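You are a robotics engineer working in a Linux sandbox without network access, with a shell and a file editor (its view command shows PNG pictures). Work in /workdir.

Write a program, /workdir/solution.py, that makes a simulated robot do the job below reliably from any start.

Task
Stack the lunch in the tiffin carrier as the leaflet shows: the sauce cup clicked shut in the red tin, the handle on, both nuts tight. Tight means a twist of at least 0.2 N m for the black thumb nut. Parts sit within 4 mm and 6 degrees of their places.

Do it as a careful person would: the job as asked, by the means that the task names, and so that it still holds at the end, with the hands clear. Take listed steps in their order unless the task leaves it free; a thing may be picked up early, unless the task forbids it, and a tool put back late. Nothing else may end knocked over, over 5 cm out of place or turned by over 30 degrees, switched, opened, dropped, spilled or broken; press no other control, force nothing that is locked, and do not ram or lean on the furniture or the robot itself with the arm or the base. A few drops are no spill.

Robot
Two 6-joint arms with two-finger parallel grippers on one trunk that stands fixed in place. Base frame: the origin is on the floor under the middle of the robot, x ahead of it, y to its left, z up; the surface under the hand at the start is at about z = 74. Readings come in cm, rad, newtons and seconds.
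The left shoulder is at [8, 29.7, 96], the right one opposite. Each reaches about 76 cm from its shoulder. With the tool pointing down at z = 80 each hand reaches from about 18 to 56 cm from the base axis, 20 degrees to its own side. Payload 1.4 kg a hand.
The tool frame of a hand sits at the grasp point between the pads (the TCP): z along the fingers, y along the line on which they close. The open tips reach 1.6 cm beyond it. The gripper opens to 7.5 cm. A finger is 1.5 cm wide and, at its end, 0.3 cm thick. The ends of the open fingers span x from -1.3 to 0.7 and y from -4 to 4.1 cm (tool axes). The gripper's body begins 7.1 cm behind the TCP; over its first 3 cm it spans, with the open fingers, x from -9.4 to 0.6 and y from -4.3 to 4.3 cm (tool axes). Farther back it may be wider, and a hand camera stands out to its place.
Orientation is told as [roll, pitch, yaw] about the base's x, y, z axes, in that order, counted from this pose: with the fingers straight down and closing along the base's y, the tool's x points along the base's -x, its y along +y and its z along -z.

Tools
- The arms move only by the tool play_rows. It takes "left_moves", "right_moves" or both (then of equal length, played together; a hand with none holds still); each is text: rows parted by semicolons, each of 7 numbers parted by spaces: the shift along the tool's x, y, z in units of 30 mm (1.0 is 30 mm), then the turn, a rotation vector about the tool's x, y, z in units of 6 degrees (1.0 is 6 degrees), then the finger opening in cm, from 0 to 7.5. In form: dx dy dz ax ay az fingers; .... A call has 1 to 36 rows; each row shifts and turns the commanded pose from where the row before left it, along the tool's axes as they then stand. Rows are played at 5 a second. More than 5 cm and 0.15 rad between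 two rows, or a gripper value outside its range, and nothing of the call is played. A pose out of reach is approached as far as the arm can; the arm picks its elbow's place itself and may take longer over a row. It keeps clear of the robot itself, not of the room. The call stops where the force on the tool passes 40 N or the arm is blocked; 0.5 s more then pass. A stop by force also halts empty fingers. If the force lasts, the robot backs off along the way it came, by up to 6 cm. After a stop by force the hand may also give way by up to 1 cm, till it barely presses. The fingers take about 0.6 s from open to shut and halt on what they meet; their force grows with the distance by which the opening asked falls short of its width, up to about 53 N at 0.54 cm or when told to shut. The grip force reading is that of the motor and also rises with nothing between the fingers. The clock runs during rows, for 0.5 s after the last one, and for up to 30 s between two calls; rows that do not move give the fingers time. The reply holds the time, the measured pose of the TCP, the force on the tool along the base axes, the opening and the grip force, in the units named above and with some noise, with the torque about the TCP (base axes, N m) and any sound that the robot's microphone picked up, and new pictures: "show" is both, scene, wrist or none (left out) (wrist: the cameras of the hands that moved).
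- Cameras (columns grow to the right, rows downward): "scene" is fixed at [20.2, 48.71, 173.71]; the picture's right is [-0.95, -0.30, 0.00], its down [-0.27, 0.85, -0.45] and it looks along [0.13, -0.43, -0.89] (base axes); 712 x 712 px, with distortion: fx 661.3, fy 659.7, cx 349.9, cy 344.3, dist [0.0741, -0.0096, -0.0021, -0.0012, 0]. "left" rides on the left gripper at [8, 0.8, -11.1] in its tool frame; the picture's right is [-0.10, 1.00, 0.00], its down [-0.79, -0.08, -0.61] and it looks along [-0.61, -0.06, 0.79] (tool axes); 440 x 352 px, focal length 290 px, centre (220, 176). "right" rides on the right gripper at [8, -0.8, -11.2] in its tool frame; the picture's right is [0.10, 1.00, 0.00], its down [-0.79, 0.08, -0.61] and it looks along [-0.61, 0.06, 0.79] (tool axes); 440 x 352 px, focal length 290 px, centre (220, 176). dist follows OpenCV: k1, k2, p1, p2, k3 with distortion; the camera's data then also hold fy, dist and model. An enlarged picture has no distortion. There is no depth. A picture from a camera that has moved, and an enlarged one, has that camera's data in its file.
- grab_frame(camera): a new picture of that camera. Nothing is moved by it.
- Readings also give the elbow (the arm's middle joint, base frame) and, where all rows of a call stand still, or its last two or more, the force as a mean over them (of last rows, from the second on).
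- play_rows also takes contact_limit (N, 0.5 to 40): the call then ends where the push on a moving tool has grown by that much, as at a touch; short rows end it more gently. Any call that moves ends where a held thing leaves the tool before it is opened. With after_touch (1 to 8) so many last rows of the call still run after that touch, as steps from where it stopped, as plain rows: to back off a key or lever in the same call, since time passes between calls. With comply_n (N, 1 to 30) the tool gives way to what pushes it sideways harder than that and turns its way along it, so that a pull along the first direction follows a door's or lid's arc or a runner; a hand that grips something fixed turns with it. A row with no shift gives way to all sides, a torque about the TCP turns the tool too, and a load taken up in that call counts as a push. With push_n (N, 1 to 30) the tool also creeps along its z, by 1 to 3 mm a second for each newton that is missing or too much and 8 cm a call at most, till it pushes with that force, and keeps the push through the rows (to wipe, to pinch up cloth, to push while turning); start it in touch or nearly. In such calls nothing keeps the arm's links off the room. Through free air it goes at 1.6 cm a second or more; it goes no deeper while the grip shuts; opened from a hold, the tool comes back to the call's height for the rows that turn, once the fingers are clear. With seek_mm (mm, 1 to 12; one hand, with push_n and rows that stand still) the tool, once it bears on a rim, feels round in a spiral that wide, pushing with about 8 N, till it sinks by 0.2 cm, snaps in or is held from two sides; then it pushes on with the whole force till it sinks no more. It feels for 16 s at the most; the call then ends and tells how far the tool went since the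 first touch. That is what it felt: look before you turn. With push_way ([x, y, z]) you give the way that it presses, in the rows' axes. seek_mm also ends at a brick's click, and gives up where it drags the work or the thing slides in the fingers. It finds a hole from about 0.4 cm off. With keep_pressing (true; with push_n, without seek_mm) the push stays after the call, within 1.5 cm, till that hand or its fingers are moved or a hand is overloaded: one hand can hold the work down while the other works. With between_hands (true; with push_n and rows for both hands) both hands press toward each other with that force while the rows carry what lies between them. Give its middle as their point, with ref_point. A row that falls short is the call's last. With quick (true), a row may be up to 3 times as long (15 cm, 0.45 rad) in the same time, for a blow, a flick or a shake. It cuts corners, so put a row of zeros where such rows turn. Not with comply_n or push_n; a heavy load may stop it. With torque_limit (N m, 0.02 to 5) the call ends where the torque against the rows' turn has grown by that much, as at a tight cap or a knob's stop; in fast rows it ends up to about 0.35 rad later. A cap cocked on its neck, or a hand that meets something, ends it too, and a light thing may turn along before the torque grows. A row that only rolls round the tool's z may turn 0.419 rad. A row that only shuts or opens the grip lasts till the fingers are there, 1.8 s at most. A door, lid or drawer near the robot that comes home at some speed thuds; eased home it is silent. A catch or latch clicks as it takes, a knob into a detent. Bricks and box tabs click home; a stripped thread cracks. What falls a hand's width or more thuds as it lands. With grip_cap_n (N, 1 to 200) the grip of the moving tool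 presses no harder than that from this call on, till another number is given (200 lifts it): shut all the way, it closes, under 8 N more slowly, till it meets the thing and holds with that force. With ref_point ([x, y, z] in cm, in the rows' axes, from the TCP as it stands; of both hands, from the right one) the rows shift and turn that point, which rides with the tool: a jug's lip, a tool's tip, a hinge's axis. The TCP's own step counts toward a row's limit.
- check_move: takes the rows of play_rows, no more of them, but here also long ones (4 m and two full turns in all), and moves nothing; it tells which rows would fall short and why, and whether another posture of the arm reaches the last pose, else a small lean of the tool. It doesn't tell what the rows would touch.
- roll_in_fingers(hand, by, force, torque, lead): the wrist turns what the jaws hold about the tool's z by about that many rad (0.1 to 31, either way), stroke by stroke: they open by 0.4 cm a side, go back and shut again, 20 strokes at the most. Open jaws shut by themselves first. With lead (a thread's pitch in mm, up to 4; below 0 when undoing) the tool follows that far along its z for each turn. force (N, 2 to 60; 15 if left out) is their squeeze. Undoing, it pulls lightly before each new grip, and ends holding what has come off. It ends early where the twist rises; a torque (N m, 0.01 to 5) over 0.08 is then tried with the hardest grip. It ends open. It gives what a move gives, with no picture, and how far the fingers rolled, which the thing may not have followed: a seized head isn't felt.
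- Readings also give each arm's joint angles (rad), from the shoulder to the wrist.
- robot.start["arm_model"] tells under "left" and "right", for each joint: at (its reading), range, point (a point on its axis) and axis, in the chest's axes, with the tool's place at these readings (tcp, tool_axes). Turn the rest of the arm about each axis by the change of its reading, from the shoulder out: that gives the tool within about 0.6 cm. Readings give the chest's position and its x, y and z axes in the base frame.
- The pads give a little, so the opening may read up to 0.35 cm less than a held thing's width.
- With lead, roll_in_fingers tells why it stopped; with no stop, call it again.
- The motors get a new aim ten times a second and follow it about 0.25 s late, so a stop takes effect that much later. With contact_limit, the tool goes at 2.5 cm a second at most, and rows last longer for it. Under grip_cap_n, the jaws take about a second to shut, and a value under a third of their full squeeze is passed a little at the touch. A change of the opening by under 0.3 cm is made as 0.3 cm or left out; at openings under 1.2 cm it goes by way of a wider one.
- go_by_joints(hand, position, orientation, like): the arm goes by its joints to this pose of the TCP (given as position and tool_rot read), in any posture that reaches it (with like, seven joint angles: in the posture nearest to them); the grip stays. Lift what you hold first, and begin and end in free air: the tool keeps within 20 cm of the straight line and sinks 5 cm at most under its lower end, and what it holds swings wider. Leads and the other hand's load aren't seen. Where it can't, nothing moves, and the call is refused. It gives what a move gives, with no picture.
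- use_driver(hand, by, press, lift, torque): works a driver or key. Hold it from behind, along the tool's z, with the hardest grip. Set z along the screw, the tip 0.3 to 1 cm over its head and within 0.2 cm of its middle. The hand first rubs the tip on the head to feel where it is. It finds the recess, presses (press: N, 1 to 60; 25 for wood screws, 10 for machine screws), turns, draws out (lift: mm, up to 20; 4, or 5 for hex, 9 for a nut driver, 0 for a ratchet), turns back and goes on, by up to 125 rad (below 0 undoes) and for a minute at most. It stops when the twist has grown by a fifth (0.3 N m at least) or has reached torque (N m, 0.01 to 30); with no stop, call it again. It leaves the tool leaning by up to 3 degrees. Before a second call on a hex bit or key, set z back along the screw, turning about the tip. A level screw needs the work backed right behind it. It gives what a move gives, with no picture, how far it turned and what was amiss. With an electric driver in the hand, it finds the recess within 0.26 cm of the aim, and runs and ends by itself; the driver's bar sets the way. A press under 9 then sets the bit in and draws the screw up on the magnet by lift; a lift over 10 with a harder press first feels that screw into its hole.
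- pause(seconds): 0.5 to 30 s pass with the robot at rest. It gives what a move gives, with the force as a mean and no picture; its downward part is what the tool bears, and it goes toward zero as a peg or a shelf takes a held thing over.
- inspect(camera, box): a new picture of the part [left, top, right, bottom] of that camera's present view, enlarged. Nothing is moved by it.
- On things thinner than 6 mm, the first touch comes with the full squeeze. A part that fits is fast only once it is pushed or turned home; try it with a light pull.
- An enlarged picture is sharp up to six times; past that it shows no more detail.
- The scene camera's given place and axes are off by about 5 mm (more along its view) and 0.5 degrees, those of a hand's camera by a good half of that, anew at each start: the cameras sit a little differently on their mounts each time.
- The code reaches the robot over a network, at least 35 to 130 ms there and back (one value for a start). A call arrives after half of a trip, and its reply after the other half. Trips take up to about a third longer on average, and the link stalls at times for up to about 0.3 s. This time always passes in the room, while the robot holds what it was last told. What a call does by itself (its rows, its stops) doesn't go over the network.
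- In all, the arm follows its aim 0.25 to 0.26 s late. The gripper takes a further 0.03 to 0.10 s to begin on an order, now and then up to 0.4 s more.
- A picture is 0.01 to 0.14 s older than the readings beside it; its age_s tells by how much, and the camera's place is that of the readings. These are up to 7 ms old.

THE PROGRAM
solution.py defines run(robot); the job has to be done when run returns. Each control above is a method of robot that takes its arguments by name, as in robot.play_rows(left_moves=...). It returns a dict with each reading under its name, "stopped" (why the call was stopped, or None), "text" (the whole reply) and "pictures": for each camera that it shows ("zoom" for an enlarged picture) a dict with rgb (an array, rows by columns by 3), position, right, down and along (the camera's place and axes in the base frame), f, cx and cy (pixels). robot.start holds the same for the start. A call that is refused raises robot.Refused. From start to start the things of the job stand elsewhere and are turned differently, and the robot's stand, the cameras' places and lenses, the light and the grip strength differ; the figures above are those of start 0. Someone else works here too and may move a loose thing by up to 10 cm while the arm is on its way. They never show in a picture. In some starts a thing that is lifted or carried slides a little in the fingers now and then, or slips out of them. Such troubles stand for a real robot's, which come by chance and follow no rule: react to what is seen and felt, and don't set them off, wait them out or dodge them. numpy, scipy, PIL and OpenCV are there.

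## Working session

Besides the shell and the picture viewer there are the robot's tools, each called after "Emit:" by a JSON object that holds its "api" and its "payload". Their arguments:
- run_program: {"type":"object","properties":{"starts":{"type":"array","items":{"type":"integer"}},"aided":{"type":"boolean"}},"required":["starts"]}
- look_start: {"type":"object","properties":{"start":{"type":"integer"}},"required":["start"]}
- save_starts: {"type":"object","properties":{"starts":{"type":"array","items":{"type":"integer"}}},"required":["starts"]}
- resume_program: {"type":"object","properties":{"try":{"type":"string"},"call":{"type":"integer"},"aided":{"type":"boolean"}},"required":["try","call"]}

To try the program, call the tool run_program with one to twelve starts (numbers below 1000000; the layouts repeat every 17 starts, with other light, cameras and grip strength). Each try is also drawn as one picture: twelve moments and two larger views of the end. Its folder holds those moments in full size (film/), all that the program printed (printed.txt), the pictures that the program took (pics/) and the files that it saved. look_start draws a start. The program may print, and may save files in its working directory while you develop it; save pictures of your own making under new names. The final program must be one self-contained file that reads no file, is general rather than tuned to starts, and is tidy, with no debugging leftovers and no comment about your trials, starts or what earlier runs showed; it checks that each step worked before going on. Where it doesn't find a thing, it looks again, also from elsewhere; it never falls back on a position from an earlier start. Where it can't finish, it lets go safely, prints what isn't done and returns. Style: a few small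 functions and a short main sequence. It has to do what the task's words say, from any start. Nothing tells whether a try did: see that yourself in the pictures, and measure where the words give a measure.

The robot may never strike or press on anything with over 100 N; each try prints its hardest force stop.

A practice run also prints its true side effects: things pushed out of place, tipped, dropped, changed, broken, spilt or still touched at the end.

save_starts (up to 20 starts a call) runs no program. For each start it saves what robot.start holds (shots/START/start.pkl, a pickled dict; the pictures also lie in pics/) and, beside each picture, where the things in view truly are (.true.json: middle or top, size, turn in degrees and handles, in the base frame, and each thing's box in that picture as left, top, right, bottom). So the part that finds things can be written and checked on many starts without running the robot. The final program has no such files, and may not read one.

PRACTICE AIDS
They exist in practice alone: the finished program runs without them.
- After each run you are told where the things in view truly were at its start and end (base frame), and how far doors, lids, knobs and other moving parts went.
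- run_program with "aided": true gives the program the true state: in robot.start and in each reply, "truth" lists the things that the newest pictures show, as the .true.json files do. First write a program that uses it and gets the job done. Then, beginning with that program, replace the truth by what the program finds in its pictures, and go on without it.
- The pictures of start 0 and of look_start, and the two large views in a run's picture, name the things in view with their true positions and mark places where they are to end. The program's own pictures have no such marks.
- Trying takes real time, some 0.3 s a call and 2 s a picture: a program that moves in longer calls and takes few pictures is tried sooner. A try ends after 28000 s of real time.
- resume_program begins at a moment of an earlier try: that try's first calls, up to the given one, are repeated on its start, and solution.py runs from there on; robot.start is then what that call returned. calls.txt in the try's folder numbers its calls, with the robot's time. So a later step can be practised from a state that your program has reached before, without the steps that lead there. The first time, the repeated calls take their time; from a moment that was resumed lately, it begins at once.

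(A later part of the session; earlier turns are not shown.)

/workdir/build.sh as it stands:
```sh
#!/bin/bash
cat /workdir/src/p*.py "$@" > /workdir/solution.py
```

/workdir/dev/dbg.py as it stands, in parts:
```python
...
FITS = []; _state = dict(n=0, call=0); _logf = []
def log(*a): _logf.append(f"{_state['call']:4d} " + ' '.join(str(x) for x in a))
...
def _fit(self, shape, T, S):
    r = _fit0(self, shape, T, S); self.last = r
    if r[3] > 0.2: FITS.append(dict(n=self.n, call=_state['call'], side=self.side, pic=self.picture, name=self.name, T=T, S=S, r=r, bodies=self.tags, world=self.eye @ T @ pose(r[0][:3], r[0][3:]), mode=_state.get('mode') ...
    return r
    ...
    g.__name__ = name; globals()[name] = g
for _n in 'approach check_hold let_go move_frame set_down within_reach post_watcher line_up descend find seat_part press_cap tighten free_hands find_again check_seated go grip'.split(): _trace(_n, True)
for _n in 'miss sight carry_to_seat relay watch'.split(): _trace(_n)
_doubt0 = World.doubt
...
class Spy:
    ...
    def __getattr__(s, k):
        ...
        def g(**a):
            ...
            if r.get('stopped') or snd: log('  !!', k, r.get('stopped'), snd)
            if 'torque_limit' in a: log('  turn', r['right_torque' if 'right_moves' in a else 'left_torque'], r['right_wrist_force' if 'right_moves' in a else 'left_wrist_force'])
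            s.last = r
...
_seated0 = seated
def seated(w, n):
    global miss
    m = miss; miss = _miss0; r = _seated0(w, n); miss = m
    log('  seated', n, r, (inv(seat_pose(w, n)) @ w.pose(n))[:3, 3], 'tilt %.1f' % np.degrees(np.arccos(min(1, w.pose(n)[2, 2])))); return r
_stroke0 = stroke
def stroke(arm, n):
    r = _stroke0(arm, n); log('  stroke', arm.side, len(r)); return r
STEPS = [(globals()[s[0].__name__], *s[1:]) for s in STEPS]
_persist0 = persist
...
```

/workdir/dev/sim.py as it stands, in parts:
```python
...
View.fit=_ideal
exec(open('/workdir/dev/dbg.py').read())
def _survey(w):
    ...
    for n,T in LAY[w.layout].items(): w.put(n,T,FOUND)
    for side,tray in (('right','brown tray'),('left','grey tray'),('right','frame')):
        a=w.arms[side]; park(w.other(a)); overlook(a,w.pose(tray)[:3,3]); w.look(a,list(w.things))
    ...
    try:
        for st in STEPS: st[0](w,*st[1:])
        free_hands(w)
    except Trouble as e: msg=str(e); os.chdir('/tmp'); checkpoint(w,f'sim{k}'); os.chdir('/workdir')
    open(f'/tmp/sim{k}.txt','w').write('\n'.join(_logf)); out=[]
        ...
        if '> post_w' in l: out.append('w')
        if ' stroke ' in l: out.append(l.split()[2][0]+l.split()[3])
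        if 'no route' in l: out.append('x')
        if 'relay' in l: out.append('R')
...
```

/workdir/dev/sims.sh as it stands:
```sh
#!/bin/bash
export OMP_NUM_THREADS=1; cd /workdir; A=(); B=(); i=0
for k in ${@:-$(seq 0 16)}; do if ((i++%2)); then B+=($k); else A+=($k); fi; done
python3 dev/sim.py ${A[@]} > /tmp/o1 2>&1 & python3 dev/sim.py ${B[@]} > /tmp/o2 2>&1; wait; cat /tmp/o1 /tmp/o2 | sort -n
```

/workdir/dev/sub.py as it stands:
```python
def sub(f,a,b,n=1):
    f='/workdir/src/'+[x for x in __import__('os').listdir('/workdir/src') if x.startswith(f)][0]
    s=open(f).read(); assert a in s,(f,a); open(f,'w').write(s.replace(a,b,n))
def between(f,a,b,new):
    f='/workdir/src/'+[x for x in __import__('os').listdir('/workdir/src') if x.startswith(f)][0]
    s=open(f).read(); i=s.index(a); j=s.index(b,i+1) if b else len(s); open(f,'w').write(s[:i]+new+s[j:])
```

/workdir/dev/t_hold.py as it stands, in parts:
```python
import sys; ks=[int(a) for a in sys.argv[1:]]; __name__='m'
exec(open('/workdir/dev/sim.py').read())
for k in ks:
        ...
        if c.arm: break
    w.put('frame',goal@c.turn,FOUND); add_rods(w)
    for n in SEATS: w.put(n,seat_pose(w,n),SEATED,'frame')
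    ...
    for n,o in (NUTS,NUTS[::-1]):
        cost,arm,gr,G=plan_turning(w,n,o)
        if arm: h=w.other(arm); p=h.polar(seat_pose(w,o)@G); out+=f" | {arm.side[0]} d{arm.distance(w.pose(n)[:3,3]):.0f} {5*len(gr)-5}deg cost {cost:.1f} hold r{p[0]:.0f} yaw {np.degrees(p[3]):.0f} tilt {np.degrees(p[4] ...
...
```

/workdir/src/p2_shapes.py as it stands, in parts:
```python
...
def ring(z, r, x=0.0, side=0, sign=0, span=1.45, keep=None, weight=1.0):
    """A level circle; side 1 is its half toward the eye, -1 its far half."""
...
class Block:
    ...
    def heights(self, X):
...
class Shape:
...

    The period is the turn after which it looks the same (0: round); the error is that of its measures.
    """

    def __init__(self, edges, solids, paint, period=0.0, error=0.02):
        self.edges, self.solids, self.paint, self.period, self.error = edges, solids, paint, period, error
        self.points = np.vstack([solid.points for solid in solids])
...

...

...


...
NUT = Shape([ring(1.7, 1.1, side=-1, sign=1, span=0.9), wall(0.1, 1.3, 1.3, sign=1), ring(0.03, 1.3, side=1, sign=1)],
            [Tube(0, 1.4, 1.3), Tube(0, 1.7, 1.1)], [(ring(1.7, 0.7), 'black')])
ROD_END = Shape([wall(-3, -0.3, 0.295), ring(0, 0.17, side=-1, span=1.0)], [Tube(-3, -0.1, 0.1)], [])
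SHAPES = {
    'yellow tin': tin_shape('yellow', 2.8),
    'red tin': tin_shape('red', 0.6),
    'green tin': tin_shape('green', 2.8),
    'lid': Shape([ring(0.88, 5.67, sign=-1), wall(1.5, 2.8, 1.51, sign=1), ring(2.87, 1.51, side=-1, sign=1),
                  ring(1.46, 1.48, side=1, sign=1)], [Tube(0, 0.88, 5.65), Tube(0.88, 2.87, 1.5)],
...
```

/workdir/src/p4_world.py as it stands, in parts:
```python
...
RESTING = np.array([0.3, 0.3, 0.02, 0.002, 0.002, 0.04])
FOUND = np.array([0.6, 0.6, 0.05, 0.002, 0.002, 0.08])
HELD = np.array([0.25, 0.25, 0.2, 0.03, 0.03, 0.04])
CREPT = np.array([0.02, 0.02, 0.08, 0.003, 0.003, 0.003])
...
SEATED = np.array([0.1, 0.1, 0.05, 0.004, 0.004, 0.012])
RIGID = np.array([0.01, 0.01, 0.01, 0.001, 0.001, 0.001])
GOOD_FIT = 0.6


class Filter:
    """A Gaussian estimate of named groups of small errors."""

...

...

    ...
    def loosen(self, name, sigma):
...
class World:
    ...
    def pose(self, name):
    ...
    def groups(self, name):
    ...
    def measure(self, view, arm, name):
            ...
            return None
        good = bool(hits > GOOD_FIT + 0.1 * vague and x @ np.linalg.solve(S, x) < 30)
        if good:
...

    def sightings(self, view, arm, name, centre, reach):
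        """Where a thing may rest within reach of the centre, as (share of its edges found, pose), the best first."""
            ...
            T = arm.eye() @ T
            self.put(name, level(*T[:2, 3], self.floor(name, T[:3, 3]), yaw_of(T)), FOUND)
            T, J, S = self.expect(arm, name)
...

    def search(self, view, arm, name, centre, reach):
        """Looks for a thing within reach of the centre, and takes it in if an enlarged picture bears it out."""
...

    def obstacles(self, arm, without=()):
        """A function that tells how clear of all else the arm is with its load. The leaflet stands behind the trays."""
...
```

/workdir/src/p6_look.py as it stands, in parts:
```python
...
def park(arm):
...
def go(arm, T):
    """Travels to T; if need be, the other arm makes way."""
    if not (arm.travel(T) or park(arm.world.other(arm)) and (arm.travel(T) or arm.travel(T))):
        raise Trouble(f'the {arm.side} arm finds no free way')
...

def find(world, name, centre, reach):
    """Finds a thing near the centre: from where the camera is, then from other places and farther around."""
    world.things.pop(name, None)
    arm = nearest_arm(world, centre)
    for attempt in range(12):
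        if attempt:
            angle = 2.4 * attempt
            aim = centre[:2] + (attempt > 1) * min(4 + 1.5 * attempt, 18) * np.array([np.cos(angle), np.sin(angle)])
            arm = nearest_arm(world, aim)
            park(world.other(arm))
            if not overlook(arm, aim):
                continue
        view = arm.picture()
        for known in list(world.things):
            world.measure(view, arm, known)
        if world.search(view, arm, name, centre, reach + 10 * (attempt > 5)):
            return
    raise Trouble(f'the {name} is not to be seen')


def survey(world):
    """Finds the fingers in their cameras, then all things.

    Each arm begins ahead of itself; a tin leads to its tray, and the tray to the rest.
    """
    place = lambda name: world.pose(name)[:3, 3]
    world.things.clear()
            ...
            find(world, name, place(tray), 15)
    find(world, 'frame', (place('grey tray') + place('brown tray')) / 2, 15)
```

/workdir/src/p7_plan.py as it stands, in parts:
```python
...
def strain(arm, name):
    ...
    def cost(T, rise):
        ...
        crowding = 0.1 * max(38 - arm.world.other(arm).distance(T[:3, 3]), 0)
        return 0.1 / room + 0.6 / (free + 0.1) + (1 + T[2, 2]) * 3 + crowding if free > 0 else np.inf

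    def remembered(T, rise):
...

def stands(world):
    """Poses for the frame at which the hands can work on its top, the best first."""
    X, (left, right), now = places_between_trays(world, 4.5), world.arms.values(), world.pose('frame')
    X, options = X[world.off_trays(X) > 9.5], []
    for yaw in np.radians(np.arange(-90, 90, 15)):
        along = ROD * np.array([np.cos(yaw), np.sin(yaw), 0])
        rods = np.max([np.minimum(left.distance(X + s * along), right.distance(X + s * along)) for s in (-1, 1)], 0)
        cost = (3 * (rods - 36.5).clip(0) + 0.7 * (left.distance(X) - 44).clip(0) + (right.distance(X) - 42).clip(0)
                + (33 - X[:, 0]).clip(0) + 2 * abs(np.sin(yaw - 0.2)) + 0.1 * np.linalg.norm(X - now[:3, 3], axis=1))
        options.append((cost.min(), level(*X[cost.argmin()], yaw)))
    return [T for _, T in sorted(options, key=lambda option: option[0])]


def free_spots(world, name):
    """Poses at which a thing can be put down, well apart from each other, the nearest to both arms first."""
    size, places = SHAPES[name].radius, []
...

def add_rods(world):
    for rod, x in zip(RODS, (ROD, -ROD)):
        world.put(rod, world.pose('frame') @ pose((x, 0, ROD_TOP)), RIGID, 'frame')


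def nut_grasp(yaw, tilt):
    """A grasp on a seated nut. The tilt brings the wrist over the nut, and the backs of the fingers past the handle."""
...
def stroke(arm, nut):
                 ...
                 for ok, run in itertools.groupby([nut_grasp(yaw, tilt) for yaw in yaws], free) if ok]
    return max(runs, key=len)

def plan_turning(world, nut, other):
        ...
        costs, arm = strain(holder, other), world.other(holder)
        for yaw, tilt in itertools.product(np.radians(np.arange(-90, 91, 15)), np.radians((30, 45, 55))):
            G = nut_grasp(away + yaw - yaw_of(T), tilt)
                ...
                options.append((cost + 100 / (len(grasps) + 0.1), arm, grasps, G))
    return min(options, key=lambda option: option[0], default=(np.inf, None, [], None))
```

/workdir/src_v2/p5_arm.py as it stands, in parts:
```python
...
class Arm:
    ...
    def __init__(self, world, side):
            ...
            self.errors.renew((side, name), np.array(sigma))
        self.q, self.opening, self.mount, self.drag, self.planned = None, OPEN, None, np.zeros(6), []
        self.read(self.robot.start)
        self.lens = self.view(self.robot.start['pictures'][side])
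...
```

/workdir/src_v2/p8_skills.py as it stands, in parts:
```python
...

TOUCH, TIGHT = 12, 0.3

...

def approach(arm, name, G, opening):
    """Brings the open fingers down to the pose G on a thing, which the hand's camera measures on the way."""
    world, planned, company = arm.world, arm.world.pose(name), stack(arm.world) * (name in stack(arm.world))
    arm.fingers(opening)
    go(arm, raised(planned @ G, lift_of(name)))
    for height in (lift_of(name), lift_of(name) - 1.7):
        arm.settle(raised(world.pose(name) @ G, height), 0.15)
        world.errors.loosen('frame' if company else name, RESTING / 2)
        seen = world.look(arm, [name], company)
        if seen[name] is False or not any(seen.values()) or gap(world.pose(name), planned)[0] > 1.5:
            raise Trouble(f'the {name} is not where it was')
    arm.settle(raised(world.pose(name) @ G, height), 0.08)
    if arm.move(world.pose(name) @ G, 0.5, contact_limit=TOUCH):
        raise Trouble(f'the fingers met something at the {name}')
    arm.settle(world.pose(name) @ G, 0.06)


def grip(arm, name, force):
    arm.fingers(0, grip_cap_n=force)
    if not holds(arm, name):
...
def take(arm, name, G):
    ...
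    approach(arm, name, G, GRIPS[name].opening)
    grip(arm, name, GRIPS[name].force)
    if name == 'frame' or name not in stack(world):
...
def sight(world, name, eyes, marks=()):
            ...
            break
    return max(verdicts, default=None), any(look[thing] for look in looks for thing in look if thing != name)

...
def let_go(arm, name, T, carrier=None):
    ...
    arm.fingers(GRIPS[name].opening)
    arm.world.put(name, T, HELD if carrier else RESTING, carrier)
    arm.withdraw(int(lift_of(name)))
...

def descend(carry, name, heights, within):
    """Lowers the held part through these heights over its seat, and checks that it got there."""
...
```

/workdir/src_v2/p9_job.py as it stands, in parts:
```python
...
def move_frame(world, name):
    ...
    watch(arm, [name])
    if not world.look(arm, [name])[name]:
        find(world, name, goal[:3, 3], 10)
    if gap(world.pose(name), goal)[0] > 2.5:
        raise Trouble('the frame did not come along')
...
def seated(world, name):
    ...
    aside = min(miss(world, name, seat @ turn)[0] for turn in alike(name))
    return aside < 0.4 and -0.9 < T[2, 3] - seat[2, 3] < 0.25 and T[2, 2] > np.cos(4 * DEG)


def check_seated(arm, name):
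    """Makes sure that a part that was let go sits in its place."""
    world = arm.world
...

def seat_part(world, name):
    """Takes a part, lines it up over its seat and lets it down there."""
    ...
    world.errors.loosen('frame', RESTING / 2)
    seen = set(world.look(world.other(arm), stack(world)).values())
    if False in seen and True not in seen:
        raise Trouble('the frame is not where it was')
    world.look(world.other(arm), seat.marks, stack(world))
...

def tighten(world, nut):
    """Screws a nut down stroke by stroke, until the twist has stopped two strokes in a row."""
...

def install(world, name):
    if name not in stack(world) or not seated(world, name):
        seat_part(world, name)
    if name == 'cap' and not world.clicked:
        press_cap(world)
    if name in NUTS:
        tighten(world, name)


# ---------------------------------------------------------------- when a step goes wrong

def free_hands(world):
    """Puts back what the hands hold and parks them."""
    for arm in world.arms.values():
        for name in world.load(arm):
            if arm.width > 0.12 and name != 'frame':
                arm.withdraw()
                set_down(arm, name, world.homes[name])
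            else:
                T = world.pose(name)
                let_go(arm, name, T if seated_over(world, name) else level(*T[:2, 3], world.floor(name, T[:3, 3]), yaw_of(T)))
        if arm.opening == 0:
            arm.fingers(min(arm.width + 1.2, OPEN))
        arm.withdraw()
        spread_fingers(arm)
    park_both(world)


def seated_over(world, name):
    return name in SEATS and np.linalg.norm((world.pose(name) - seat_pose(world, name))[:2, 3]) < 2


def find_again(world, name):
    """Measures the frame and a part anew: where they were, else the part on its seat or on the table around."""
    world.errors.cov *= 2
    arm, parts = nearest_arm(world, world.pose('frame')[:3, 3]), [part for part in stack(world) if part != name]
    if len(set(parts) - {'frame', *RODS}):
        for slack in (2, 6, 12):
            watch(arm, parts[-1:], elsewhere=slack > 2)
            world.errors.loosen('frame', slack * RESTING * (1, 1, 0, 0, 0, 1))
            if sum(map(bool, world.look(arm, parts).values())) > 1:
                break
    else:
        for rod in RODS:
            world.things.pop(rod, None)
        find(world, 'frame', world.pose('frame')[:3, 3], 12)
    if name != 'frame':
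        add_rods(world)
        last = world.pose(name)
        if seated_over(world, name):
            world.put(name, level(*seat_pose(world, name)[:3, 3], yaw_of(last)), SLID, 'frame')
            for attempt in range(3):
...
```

```bash
cd /workdir; python3 - <<'E'
exec(open('dev/sub.py').read())
# shapes
sub('p2',"""    The period is the turn after which it looks the same (0: round); the error is that of its measures.
""","""    The period is the turn after which it looks the same (0: round), and the error is that of its measures.
    A fit counts if more than the given share of its edges is found.
""")
sub('p2',"period=0.0, error=0.02):\n        self.edges, self.solids, self.paint, self.period, self.error = edges, solids, paint, period, error",
 "period=0.0, error=0.02, share=0.6):\n        self.edges, self.solids, self.paint, self.period, self.error, self.share = edges, solids, paint, period, error, share")
sub('p2',"[(ring(1.7, 0.7), 'black')])\nROD_END","[(ring(1.7, 0.7), 'black')], share=0.48)\nROD_END")
# world
sub('p4',"GOOD_FIT = 0.6\n","")
sub('p4',"HELD = ","ASKEW = np.array([0.6, 0.6, 0.5, 0.07, 0.07, 0.08])\nHELD = ")
sub('p4',"hits > GOOD_FIT + 0.1 * vague and","hits > (0.7 if vague else SHAPES[name].share) and")
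sub('p4',"def sightings(self, view, arm, name, centre, reach):","def sightings(self, view, arm, name, centre, reach, sigma):")
sub('p4',"yaw_of(T)), FOUND)","yaw_of(T)), sigma)")
between('p4',"    def search(","    def obstacles(",'''    def search(self, view, arm, name, centre, reach, sigma):
        """Looks for a thing within reach of the centre, and takes it in if an enlarged picture bears it out."""
        for hits, T in self.sightings(view, arm, name, centre, reach, sigma)[:3]:
            if hits > 0.5:
                close = arm.picture(apply(T, SHAPES[name].points))
                for hits, T in self.sightings(close, arm, name, T[:3, 3], 0.6, sigma):
                    self.put(name, T, sigma)
                    if hits > 0.7 and self.measure(close, arm, name):
                        return True
                    del self.things[name]
        return False

    def look(self, arm, names, more=()):
        """Measures things in a picture enlarged on the names, and some more. Gives what measure gives, by name."""
        view = arm.picture(np.vstack([apply(self.pose(name), SHAPES[name].points) for name in names]))

        def rank(name):
            self.aim(view, arm, name)
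            return -view.points(SHAPES[name], inv(arm.eye()) @ self.pose(name))[-1] * SHAPES[name].size, name
        return {name: self.measure(view, arm, name) for name in sorted({*names, *more}, key=rank)}

''')
sub('p4',"class Filter:",'''def borne_out(verdicts):
    """Whether some things were seen where they should be, and no more were missed than seen."""
    verdicts = list(verdicts)
    return verdicts.count(True) >= max(verdicts.count(False), 1)


class Filter:''')
# arm
sub('p5',"        self.q, self.opening, self.mount, self.drag, self.planned = None, OPEN, None, np.zeros(6), []\n",
"        self.q, self.opening, self.mount, self.drag = None, OPEN, None, np.zeros(6)\n        self.planned, self.tried = [], []\n")
# looking
sub('p6','''    """Travels to T; if need be, the other arm makes way."""
    if not (arm.travel(T) or park(arm.world.other(arm)) and (arm.travel(T) or arm.travel(T))):''',
'''    """Travels to T; if need be, the other arm makes way, unless it grips something."""
    other = arm.world.other(arm)
    if not (arm.travel(T) or (other.opening == 0 or park(other)) and (arm.travel(T) or arm.travel(T))):''')
between('p6',"def find(","def survey(",'''def find(world, name, centre, reach):
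    """Finds a thing near the centre: from where the camera is, then from other places, farther around and lying askew."""
    lost = {thing: world.things[thing] for thing in world.things if name in world.groups(thing)}
    world.things = {thing: entry for thing, entry in world.things.items() if thing not in lost}
    arm = nearest_arm(world, centre)
    try:
        for attempt in range(12):
            if attempt:
                angle = 2.4 * attempt
                aim = centre[:2] + (attempt > 1) * min(4 + 1.5 * attempt, 18) * np.array([np.cos(angle), np.sin(angle)])
                arm = nearest_arm(world, aim)
                park(world.other(arm))
                if not overlook(arm, aim):
                    continue
            view = arm.picture()
            for known in list(world.things):
                world.measure(view, arm, known)
            sigmas = (FOUND, ASKEW) if attempt and name in world.homes else (FOUND,)
            if any(world.search(view, arm, name, centre, reach + 10 * (attempt > 5), sigma) for sigma in sigmas):
                return
    finally:
        world.things = {**lost, **world.things}
    raise Trouble(f'the {name} is not to be seen')


''')
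sub('p6',"""/ 2, 15)
""","""/ 2, 15)
    for rod, x in zip(RODS, (ROD, -ROD)):
        world.put(rod, world.pose('frame') @ pose((x, 0, ROD_TOP)), RIGID, 'frame')
""") if open('src/p6_look.py').read().endswith('\n') else sub('p6',"/ 2, 15)","""/ 2, 15)
    for rod, x in zip(RODS, (ROD, -ROD)):
        world.put(rod, world.pose('frame') @ pose((x, 0, ROD_TOP)), RIGID, 'frame')
""")
# planning
between('p7',"def add_rods(","def nut_grasp(","")
sub('p7',"""        return 0.1 / room + 0.6 / (free + 0.1) + (1 + T[2, 2]) * 3 + crowding if free > 0 else np.inf
""","""        failures = sum(np.abs((T - P) * (5, 5, 5, 1)).max() < 2.5 for P in arm.tried)
        return 0.1 / room + 0.6 / (free + 0.1) + (1 + T[2, 2]) * 3 + crowding + 2 * failures if free > 0 else np.inf
""")
between('p7',"def stands(","def free_spots(",'''def stands(world):
    """Poses for the frame at which each hand can work on the rod at its own side, the best first."""
    X, (left, right), now = places_between_trays(world, 4.5), world.arms.values(), world.pose('frame')
    X, options = X[world.off_trays(X) > 9.5], []
    for yaw in np.radians(np.arange(45, 136, 15)):
        along = ROD * np.array([np.cos(yaw), np.sin(yaw), 0])
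        near, far = np.sort([left.distance(X + along), right.distance(X - along)], 0)
        either = np.max([np.minimum(left.distance(X + s * along), right.distance(X + s * along)) for s in (-1, 1)], 0)
        cost = (3 * (either - 36.5).clip(0) + 2 * (far - 47).clip(0) + 0.7 * (left.distance(X) - 44).clip(0)
                + (right.distance(X) - 42).clip(0) + (33 - X[:, 0]).clip(0) + 0.1 * np.linalg.norm(X - now[:3, 3], axis=1))
        options.append((cost.min(), level(*X[cost.argmin()], yaw)))
    return [T for _, T in sorted(options, key=lambda option: option[0])]


'''.replace("near, far = np.sort([left.distance(X + along), right.distance(X - along)], 0)","far = np.maximum(left.distance(X + along), right.distance(X - along))"))
sub('p7',"return max(runs, key=len)","return max(runs, key=len)[:35]")
sub('p7',"np.radians(np.arange(-90, 91, 15)), np.radians((30, 45, 55))","np.radians(np.arange(-60, 61, 15)), np.radians((35, 45, 55))")
sub('p7',"""    return min(options, key=lambda option: option[0], default=(np.inf, None, [], None))
""","""    options = [option for option in options if len(option[2]) > 5]
    if not options:
        raise Trouble(f'there is no room to turn the {nut}')
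    return min(options, key=lambda option: option[0])[1:]
""")
# skills
sub('p8',"TOUCH, TIGHT = 12, 0.3","TOUCH, TIGHT = 12, 0.4")
between('p8',"def approach(","def grip(",'''def approach(arm, name, G, opening):
    """Brings the open fingers down to the pose G on a thing, which the hand's camera measures on the way."""
    world, planned, company = arm.world, arm.world.pose(name), stack(arm.world) * (name in stack(arm.world))
    arm.tried.append(planned @ G)
    arm.fingers(opening)
    go(arm, raised(planned @ G, lift_of(name)))
    for height in (lift_of(name), lift_of(name) - 1.7):
        arm.settle(raised(world.pose(name) @ G, height), 0.15)
        world.errors.loosen('frame' if company else name, RESTING / 2)
        if not borne_out(world.look(arm, [name], company).values()) or gap(world.pose(name), planned)[0] > 1.5:
            raise Trouble(f'the {name} is not where it was')
    arm.settle(raised(world.pose(name) @ G, height), 0.08)
    if arm.move(world.pose(name) @ G, 0.5, contact_limit=TOUCH):
        raise Trouble(f'the fingers met something at the {name}')
    arm.settle(world.pose(name) @ G, 0.06)


''')
sub('p8',"""def grip(arm, name, force):
    arm.fingers(0, grip_cap_n=force)""","""def grip(arm, name):
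    arm.fingers(0, grip_cap_n=GRIPS[name].force)""")
sub('p8',"grip(arm, name, GRIPS[name].force)","grip(arm, name)")
sub('p8',"any(look[thing] for look in looks for thing in look if thing != name)","borne_out(look[thing] for look in looks for thing in look if thing != name)")
sub('p8',"arm.world.put(name, T, HELD if carrier else RESTING, carrier)","arm.world.put(name, T, SEATED if carrier else RESTING, carrier)")
between('p8',"def descend(",None,'''def confirm(arm, name, test):
    """Measures a part and the stack afresh until the test holds, if need be from other sides. Tells whether it held."""
    for attempt in range(3):
        if attempt:
            watch(arm.world.other(arm), [name], elsewhere=True)
        arm.world.errors.loosen(name, HELD / 2)
        arm.world.errors.loosen('frame', RESTING / (2 if attempt else 4))
        if all(observe(arm, name)) and test():
            return True
    return False


def descend(carry, name, heights, within):
    """Lowers the held part through these heights over its seat, and checks that it got there."""
    arm, world = carry.arm, carry.arm.world
    lower(arm, name, seat_pose(world, name, 0) @ carry.turn, heights)
    if not confirm(arm, name, lambda: max(miss(world, name, seat_pose(world, name, heights[-1]) @ carry.turn)) < within):
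        raise Trouble(f'the {name} was caught on its way down')
''')
# job
sub('p9',"""    if not world.look(arm, [name])[name]:
        find(world, name, goal[:3, 3], 10)
""","""    if not borne_out(world.look(arm, stack(world)).values()):
        find(world, name, goal[:3, 3], 10)
""")
sub('p9',"    add_rods(world)\n\n\ndef seated","\n\ndef seated")
sub('p9',"np.cos(4 * DEG)","np.cos(5.5 * DEG)")
between('p9',"def check_seated(","def seat_part(",'')
sub('p9',"""    seen = set(world.look(world.other(arm), stack(world)).values())
    if False in seen and True not in seen:
""","""    seen = world.look(world.other(arm), stack(world)).values()
    if False in seen and not borne_out(seen):
""")
sub('p9',"""    check_seated(arm, name)
""","""    if not confirm(arm, name, lambda: seated(world, name)):
        raise Trouble(f'the {name} does not sit right')
    T = world.pose(name)
    world.put(name, level(*T[:2, 3], seat_pose(world, name)[2, 3], yaw_of(T)), SEATED, 'frame')
""")
between('p9',"def tighten(","# ---------------------------------------------------------------- when a step",'''def install(world, name):
    if name not in stack(world) or not seated(world, name):
        seat_part(world, name)
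    if name == 'cap' and not world.clicked:
        press_cap(world)


def turn_nut(arm, nut, grasps):
    """Makes one stroke, goes back with open fingers and measures the nut again. Tells whether the twist stopped it."""
    world = arm.world
    upright = lambda: level(*world.pose(nut)[:3, 3], yaw_of(world.pose('frame')))
    arm.settle(upright() @ grasps[0], 0.06)
    grip(arm, nut)
    forth = [raised(upright() @ G, -0.002 * i) for i, G in enumerate(grasps)]
    stopped = arm.play(forth[1:], torque_limit=TIGHT)
    arm.fingers(NUT_GRIP.opening)
    arm.play(forth[np.argmin([gap(arm.tool(), T)[1] for T in forth])::-1])
    world.errors.loosen(nut, CREPT)
    for slack in (RESTING / 4, RESTING):
        world.errors.loosen('frame', slack)
        if borne_out(world.look(arm, [nut, 'handle'], stack(world)).values()):
            return stopped
    raise Trouble(f'the {nut} is not where it was')


def tighten(world, nut, other):
    """Screws a nut down until the twist has stopped two strokes in a row. The other hand holds the other nut meanwhile."""
    for name in (nut, other):
        install(world, name)
        world.put(name, level(*world.pose(name)[:3, 3], yaw_of(world.pose('frame'))), SEATED, 'frame')
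    park_both(world)
    arm, grasps, hold = plan_turning(world, nut, other)
    approach(world.other(arm), other, hold, NUT_GRIP.opening)
    grip(world.other(arm), other)
    approach(arm, nut, grasps[0], NUT_GRIP.opening)
    tight = any(turn_nut(arm, nut, grasps) and turn_nut(arm, nut, grasps) for _ in range(700 // len(grasps)))
    free_hands(world)
    if not tight or world.pose(nut)[2, 3] > seat_pose(world, nut, NUT_DOWN + 0.3)[2, 3]:
        raise Trouble(f'the {nut} did not come down tight')


''')
between('p9',"def free_hands(",None,'''def free_hands(world):
    """Puts back what the hands hold and parks them."""
    for arm in world.arms.values():
        if arm.opening == 0 and not world.load(arm):
            arm.fingers(min(arm.width + 1.2, OPEN))
    for arm in world.arms.values():
        for name in world.load(arm):
            if arm.width > 0.12 and name != 'frame':
                arm.withdraw()
                set_down(arm, name, world.homes[name])
            else:
                T = world.pose(name)
                let_go(arm, name, T if over_seat(world, name) else level(*T[:2, 3], world.floor(name, T[:3, 3]), yaw_of(T)))
        arm.withdraw()
        spread_fingers(arm)
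    park_both(world)


def over_seat(world, name):
    return name in SEATS and np.linalg.norm((world.pose(name) - seat_pose(world, name))[:2, 3]) < 2


def find_stack(world):
    """Measures the frame and what is on it anew, ever farther from where it was."""
    world.errors.cov *= 2
    place = world.pose('frame')[:3, 3]
    arm = nearest_arm(world, place)
    for slack in (2, 6, 12):
        watch(arm, ['frame'], elsewhere=slack > 2)
        world.errors.loosen('frame', slack * RESTING * (1, 1, 0, 0, 0, 1))
        if borne_out(world.look(arm, stack(world)).values()):
            return
    find(world, 'frame', place, 12)


def find_part(world, name):
    """Looks for a part on its seat if it was last there, else on the table around."""
    last, seen = world.pose(name), False
    if over_seat(world, name):
        arm = nearest_arm(world, last[:3, 3])
        world.put(name, level(*seat_pose(world, name)[:3, 3], yaw_of(last)), HELD * (1, 1, 2, 0.7, 0.7, 1), 'frame')
        for attempt in range(3):
            watch(arm, [name], elsewhere=attempt > 0)
            seen = sight(world, name, [arm], SEATS[name].marks)[0] or seen
    if not seen:
        find(world, name, last[:3, 3], 12)


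def persist(world, step, *names):
    """Does a step; after a trouble it frees the hands, looks again and repeats it. Tells whether it came off."""
    for arm in world.arms.values():
        arm.tried = []
    for attempt in range(6):
        try:
            if attempt:
                free_hands(world)
            if attempt and names:
                find_stack(world)
                for name in sorted(set(names) & set(SEATS)):
                    find_part(world, name)
            step(world, *names)
            return True
        except (Trouble, world.robot.Refused) as trouble:
            print(f'Trouble: {trouble}')
    return False


STEPS = [(survey,), (move_frame, 'frame'), *((install, name) for name in SEATS), (tighten, *NUTS), (tighten, *NUTS[::-1])]


def run(robot):
    world = World(robot)
    undone = list(itertools.dropwhile(lambda step: persist(world, *step), STEPS))
    persist(world, free_hands)
    for step, *names in undone:
        print('Not done:', step.__name__, *names[:1])
''')
E
tail -5 src/p6_look.py
python3 - <<'E'
s=open('/workdir/dev/sim.py').read()
s=s.replace("""    for side,tray in (('right','brown tray')""","""    for rod, x in zip(RODS, (ROD, -ROD)): w.put(rod, w.pose('frame') @ pose((x, 0, ROD_TOP)), RIGID, 'frame')
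    for side,tray in (('right','brown tray')""")
s=s.replace("        if ' stroke ' in l: out.append(l.split()[2][0]+l.split()[3])\n","        if ' turning ' in l: out.append(l.split()[2][0]+l.split()[3])\n")
s=s.replace("for st in STEPS: st[0](w,*st[1:])","for st in STEPS:\n            for a in w.arms.values(): a.tried=[]\n            st[0](w,*st[1:])")
open('/workdir/dev/sim.py','w').write(s)
s=open('/workdir/dev/dbg.py').read()
s=s.replace("""_stroke0 = stroke
def stroke(arm, n):
    r = _stroke0(arm, n); log('  stroke', arm.side, len(r)); return r
""","""_plan0 = plan_turning
def plan_turning(w, n, o):
    r = _plan0(w, n, o); log('  turning', r[0].side, len(r[1]), 'hold tilt %.0f' % np.degrees(np.arccos(-r[2][2, 2]))); return r
""")
s=s.replace("free_hands find_again check_seated go grip","free_hands find_stack find_part confirm go grip")
s=s.replace("            if 'torque_limit' in a:","            if 'out of reach' in r['text']: log('  !! SHORT', [l[-110:] for l in r['text'].split('\\n') if 'out of reach' in l])\n            if 'torque_limit' in a:")
s=s.replace("if r[3] > 0.2: FITS","if r[3] > 0.14: FITS")
open('/workdir/dev/dbg.py','w').write(s)
s=open('/workdir/dev/t_hold.py').read()
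s=s.replace("; add_rods(w)","\n    for rod, x in zip(RODS, (ROD, -ROD)): w.put(rod, w.pose('frame') @ pose((x, 0, ROD_TOP)), RIGID, 'frame')").replace("cost,arm,gr,G=plan","cost=0; arm,gr,G=plan")
open('/workdir/dev/t_hold.py','w').write(s)
E
export OMP_NUM_THREADS=1; (python3 dev/t_hold.py 2 3 5 > /tmp/o1 2>&1 & python3 dev/t_hold.py 4 9 11 13 > /tmp/o2 2>&1; wait; cat /tmp/o1 /tmp/o2)
```

```text
        for name in others:
            find(world, name, place(tray), 15)
    find(world, 'frame', (place('grey tray') + place('brown tray')) / 2, 15)
    for rod, x in zip(RODS, (ROD, -ROD)):
        world.put(rod, world.pose('frame') @ pose((x, 0, ROD_TOP)), RIGID, 'frame')
2 frame [ 33. -12.  74.]/105 | l d43 145deg cost 0.0 hold r31 yaw 70 tilt 45 rel -15 | r d31 145deg cost 0.0 hold r43 yaw -36 tilt 45 rel -15 t 10
3 frame [ 33. -15.  74.]/90 | l d47 130deg cost 0.0 hold r28 yaw 60 tilt 45 rel -15 | r d28 145deg cost 0.0 hold r46 yaw -21 tilt 45 rel 15 t 9
5 frame [ 37. -18.  74.]/-60 | r d35 100deg cost 0.0 hold r50 yaw -3 tilt 45 rel 0 | l d50 85deg cost 0.0 hold r35 yaw 81 tilt 55 rel -30 t 9
4 frame [ 33. -10.  74.]/-60 | r d34 115deg cost 0.0 hold r41 yaw -5 tilt 45 rel 0 | l d41 165deg cost 0.0 hold r33 yaw 66 tilt 55 rel -30 t 12
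9 frame [ 38. -12.  74.]/-60 | r d37 100deg cost 0.0 hold r45 yaw -9 tilt 45 rel 0 | l d46 140deg cost 0.0 hold r37 yaw 72 tilt 55 rel -30 t 9
11 frame [ 39. -12.  74.]/-60 | r d38 100deg cost 0.0 hold r46 yaw -10 tilt 45 rel 0 | l d46 135deg cost 0.0 hold r38 yaw 73 tilt 55 rel -30 t 9
13 frame [ 33. -10.  74.]/120 | l d41 165deg cost 0.0 hold r33 yaw 67 tilt 55 rel -30 | r d34 115deg cost 0.0 hold r41 yaw -20 tilt 45 rel -15 t 11
```

```bash
cd /workdir; python3 - <<'E'
exec(open('dev/sub.py').read())
sub('p9',"""    find(world, 'frame', place, 12)
""","""    if set(stack(world)) & set(SEATS):
        raise Trouble('the carrier is not to be seen')
    find(world, 'frame', place, 12)
""")
E
timeout 570 dev/sims.sh 2 3 15 11 4 13
```

```text
2 ok yel:w 11 9 w gre:w 8 7 red:w 4 4 cup:w 3 2 cap:w 3 2 lid:w 4 3 han:w 7 6 fir:w 4 4 sec:R w x 13 11 w l30 r31 calls 501 t 146
3 ok yel:w 11 9 w gre:w 7 6 red:w 5 5 cup:w 3 4 cap:w 3 3 lid:w 4 3 han:w 16 12 w fir:w 4 3 sec:R w x 13 11 w l27 r30 calls 503 t 144
4 ok yel:w 10 8 w gre:w 11 10 w red:w 3 3 cup:w 3 2 cap:w x 11 8 w lid:w 4 3 han:w 6 5 fir:w 7 6 sec:w 4 3 r24 l34 calls 491 t 116
11 ok yel:w 14 11 w gre:w 11 9 w red:w 7 6 cup:w 3 2 cap:w 4 2 lid:w 5 3 han:w 15 11 w fir:R w 4 3 sec:w 4 3 r21 l28 calls 502 t 128
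13 ok yel:w 10 8 w gre:w 9 7 w red:w x 7 w w cup:w 3 2 cap:w x 11 8 w lid:w 4 3 han:w 5 5 fir:w 4 4 sec:w 5 4 l34 r24 calls 498 t 126
15 ok yel:w 10 7 w gre:w 8 6 red:w 8 7 cup:w 3 2 cap:w 3 2 lid:w 4 3 han:w 6 5 fir:w 4 3 sec:w 3 3 l35 r25 calls 477 t 103
```

```bash
cd /workdir; sed -i "s/for _n in 'miss sight carry_to_seat relay watch'/for _n in 'miss sight carry_to_seat relay watch turn_nut'/" dev/dbg.py; python3 - <<'E'
s=open('/workdir/dev/dbg.py').read()
s=s.replace("""r['right_wrist_force' if 'right_moves' in a else 'left_wrist_force'])""","""r['right_wrist_force' if 'right_moves' in a else 'left_wrist_force'], 'other', r['left_wrist_force' if 'right_moves' in a else 'right_wrist_force'])""")
open('/workdir/dev/dbg.py','w').write(s)
E
./build.sh dev/dbg.py
```

```text
(no output)
```

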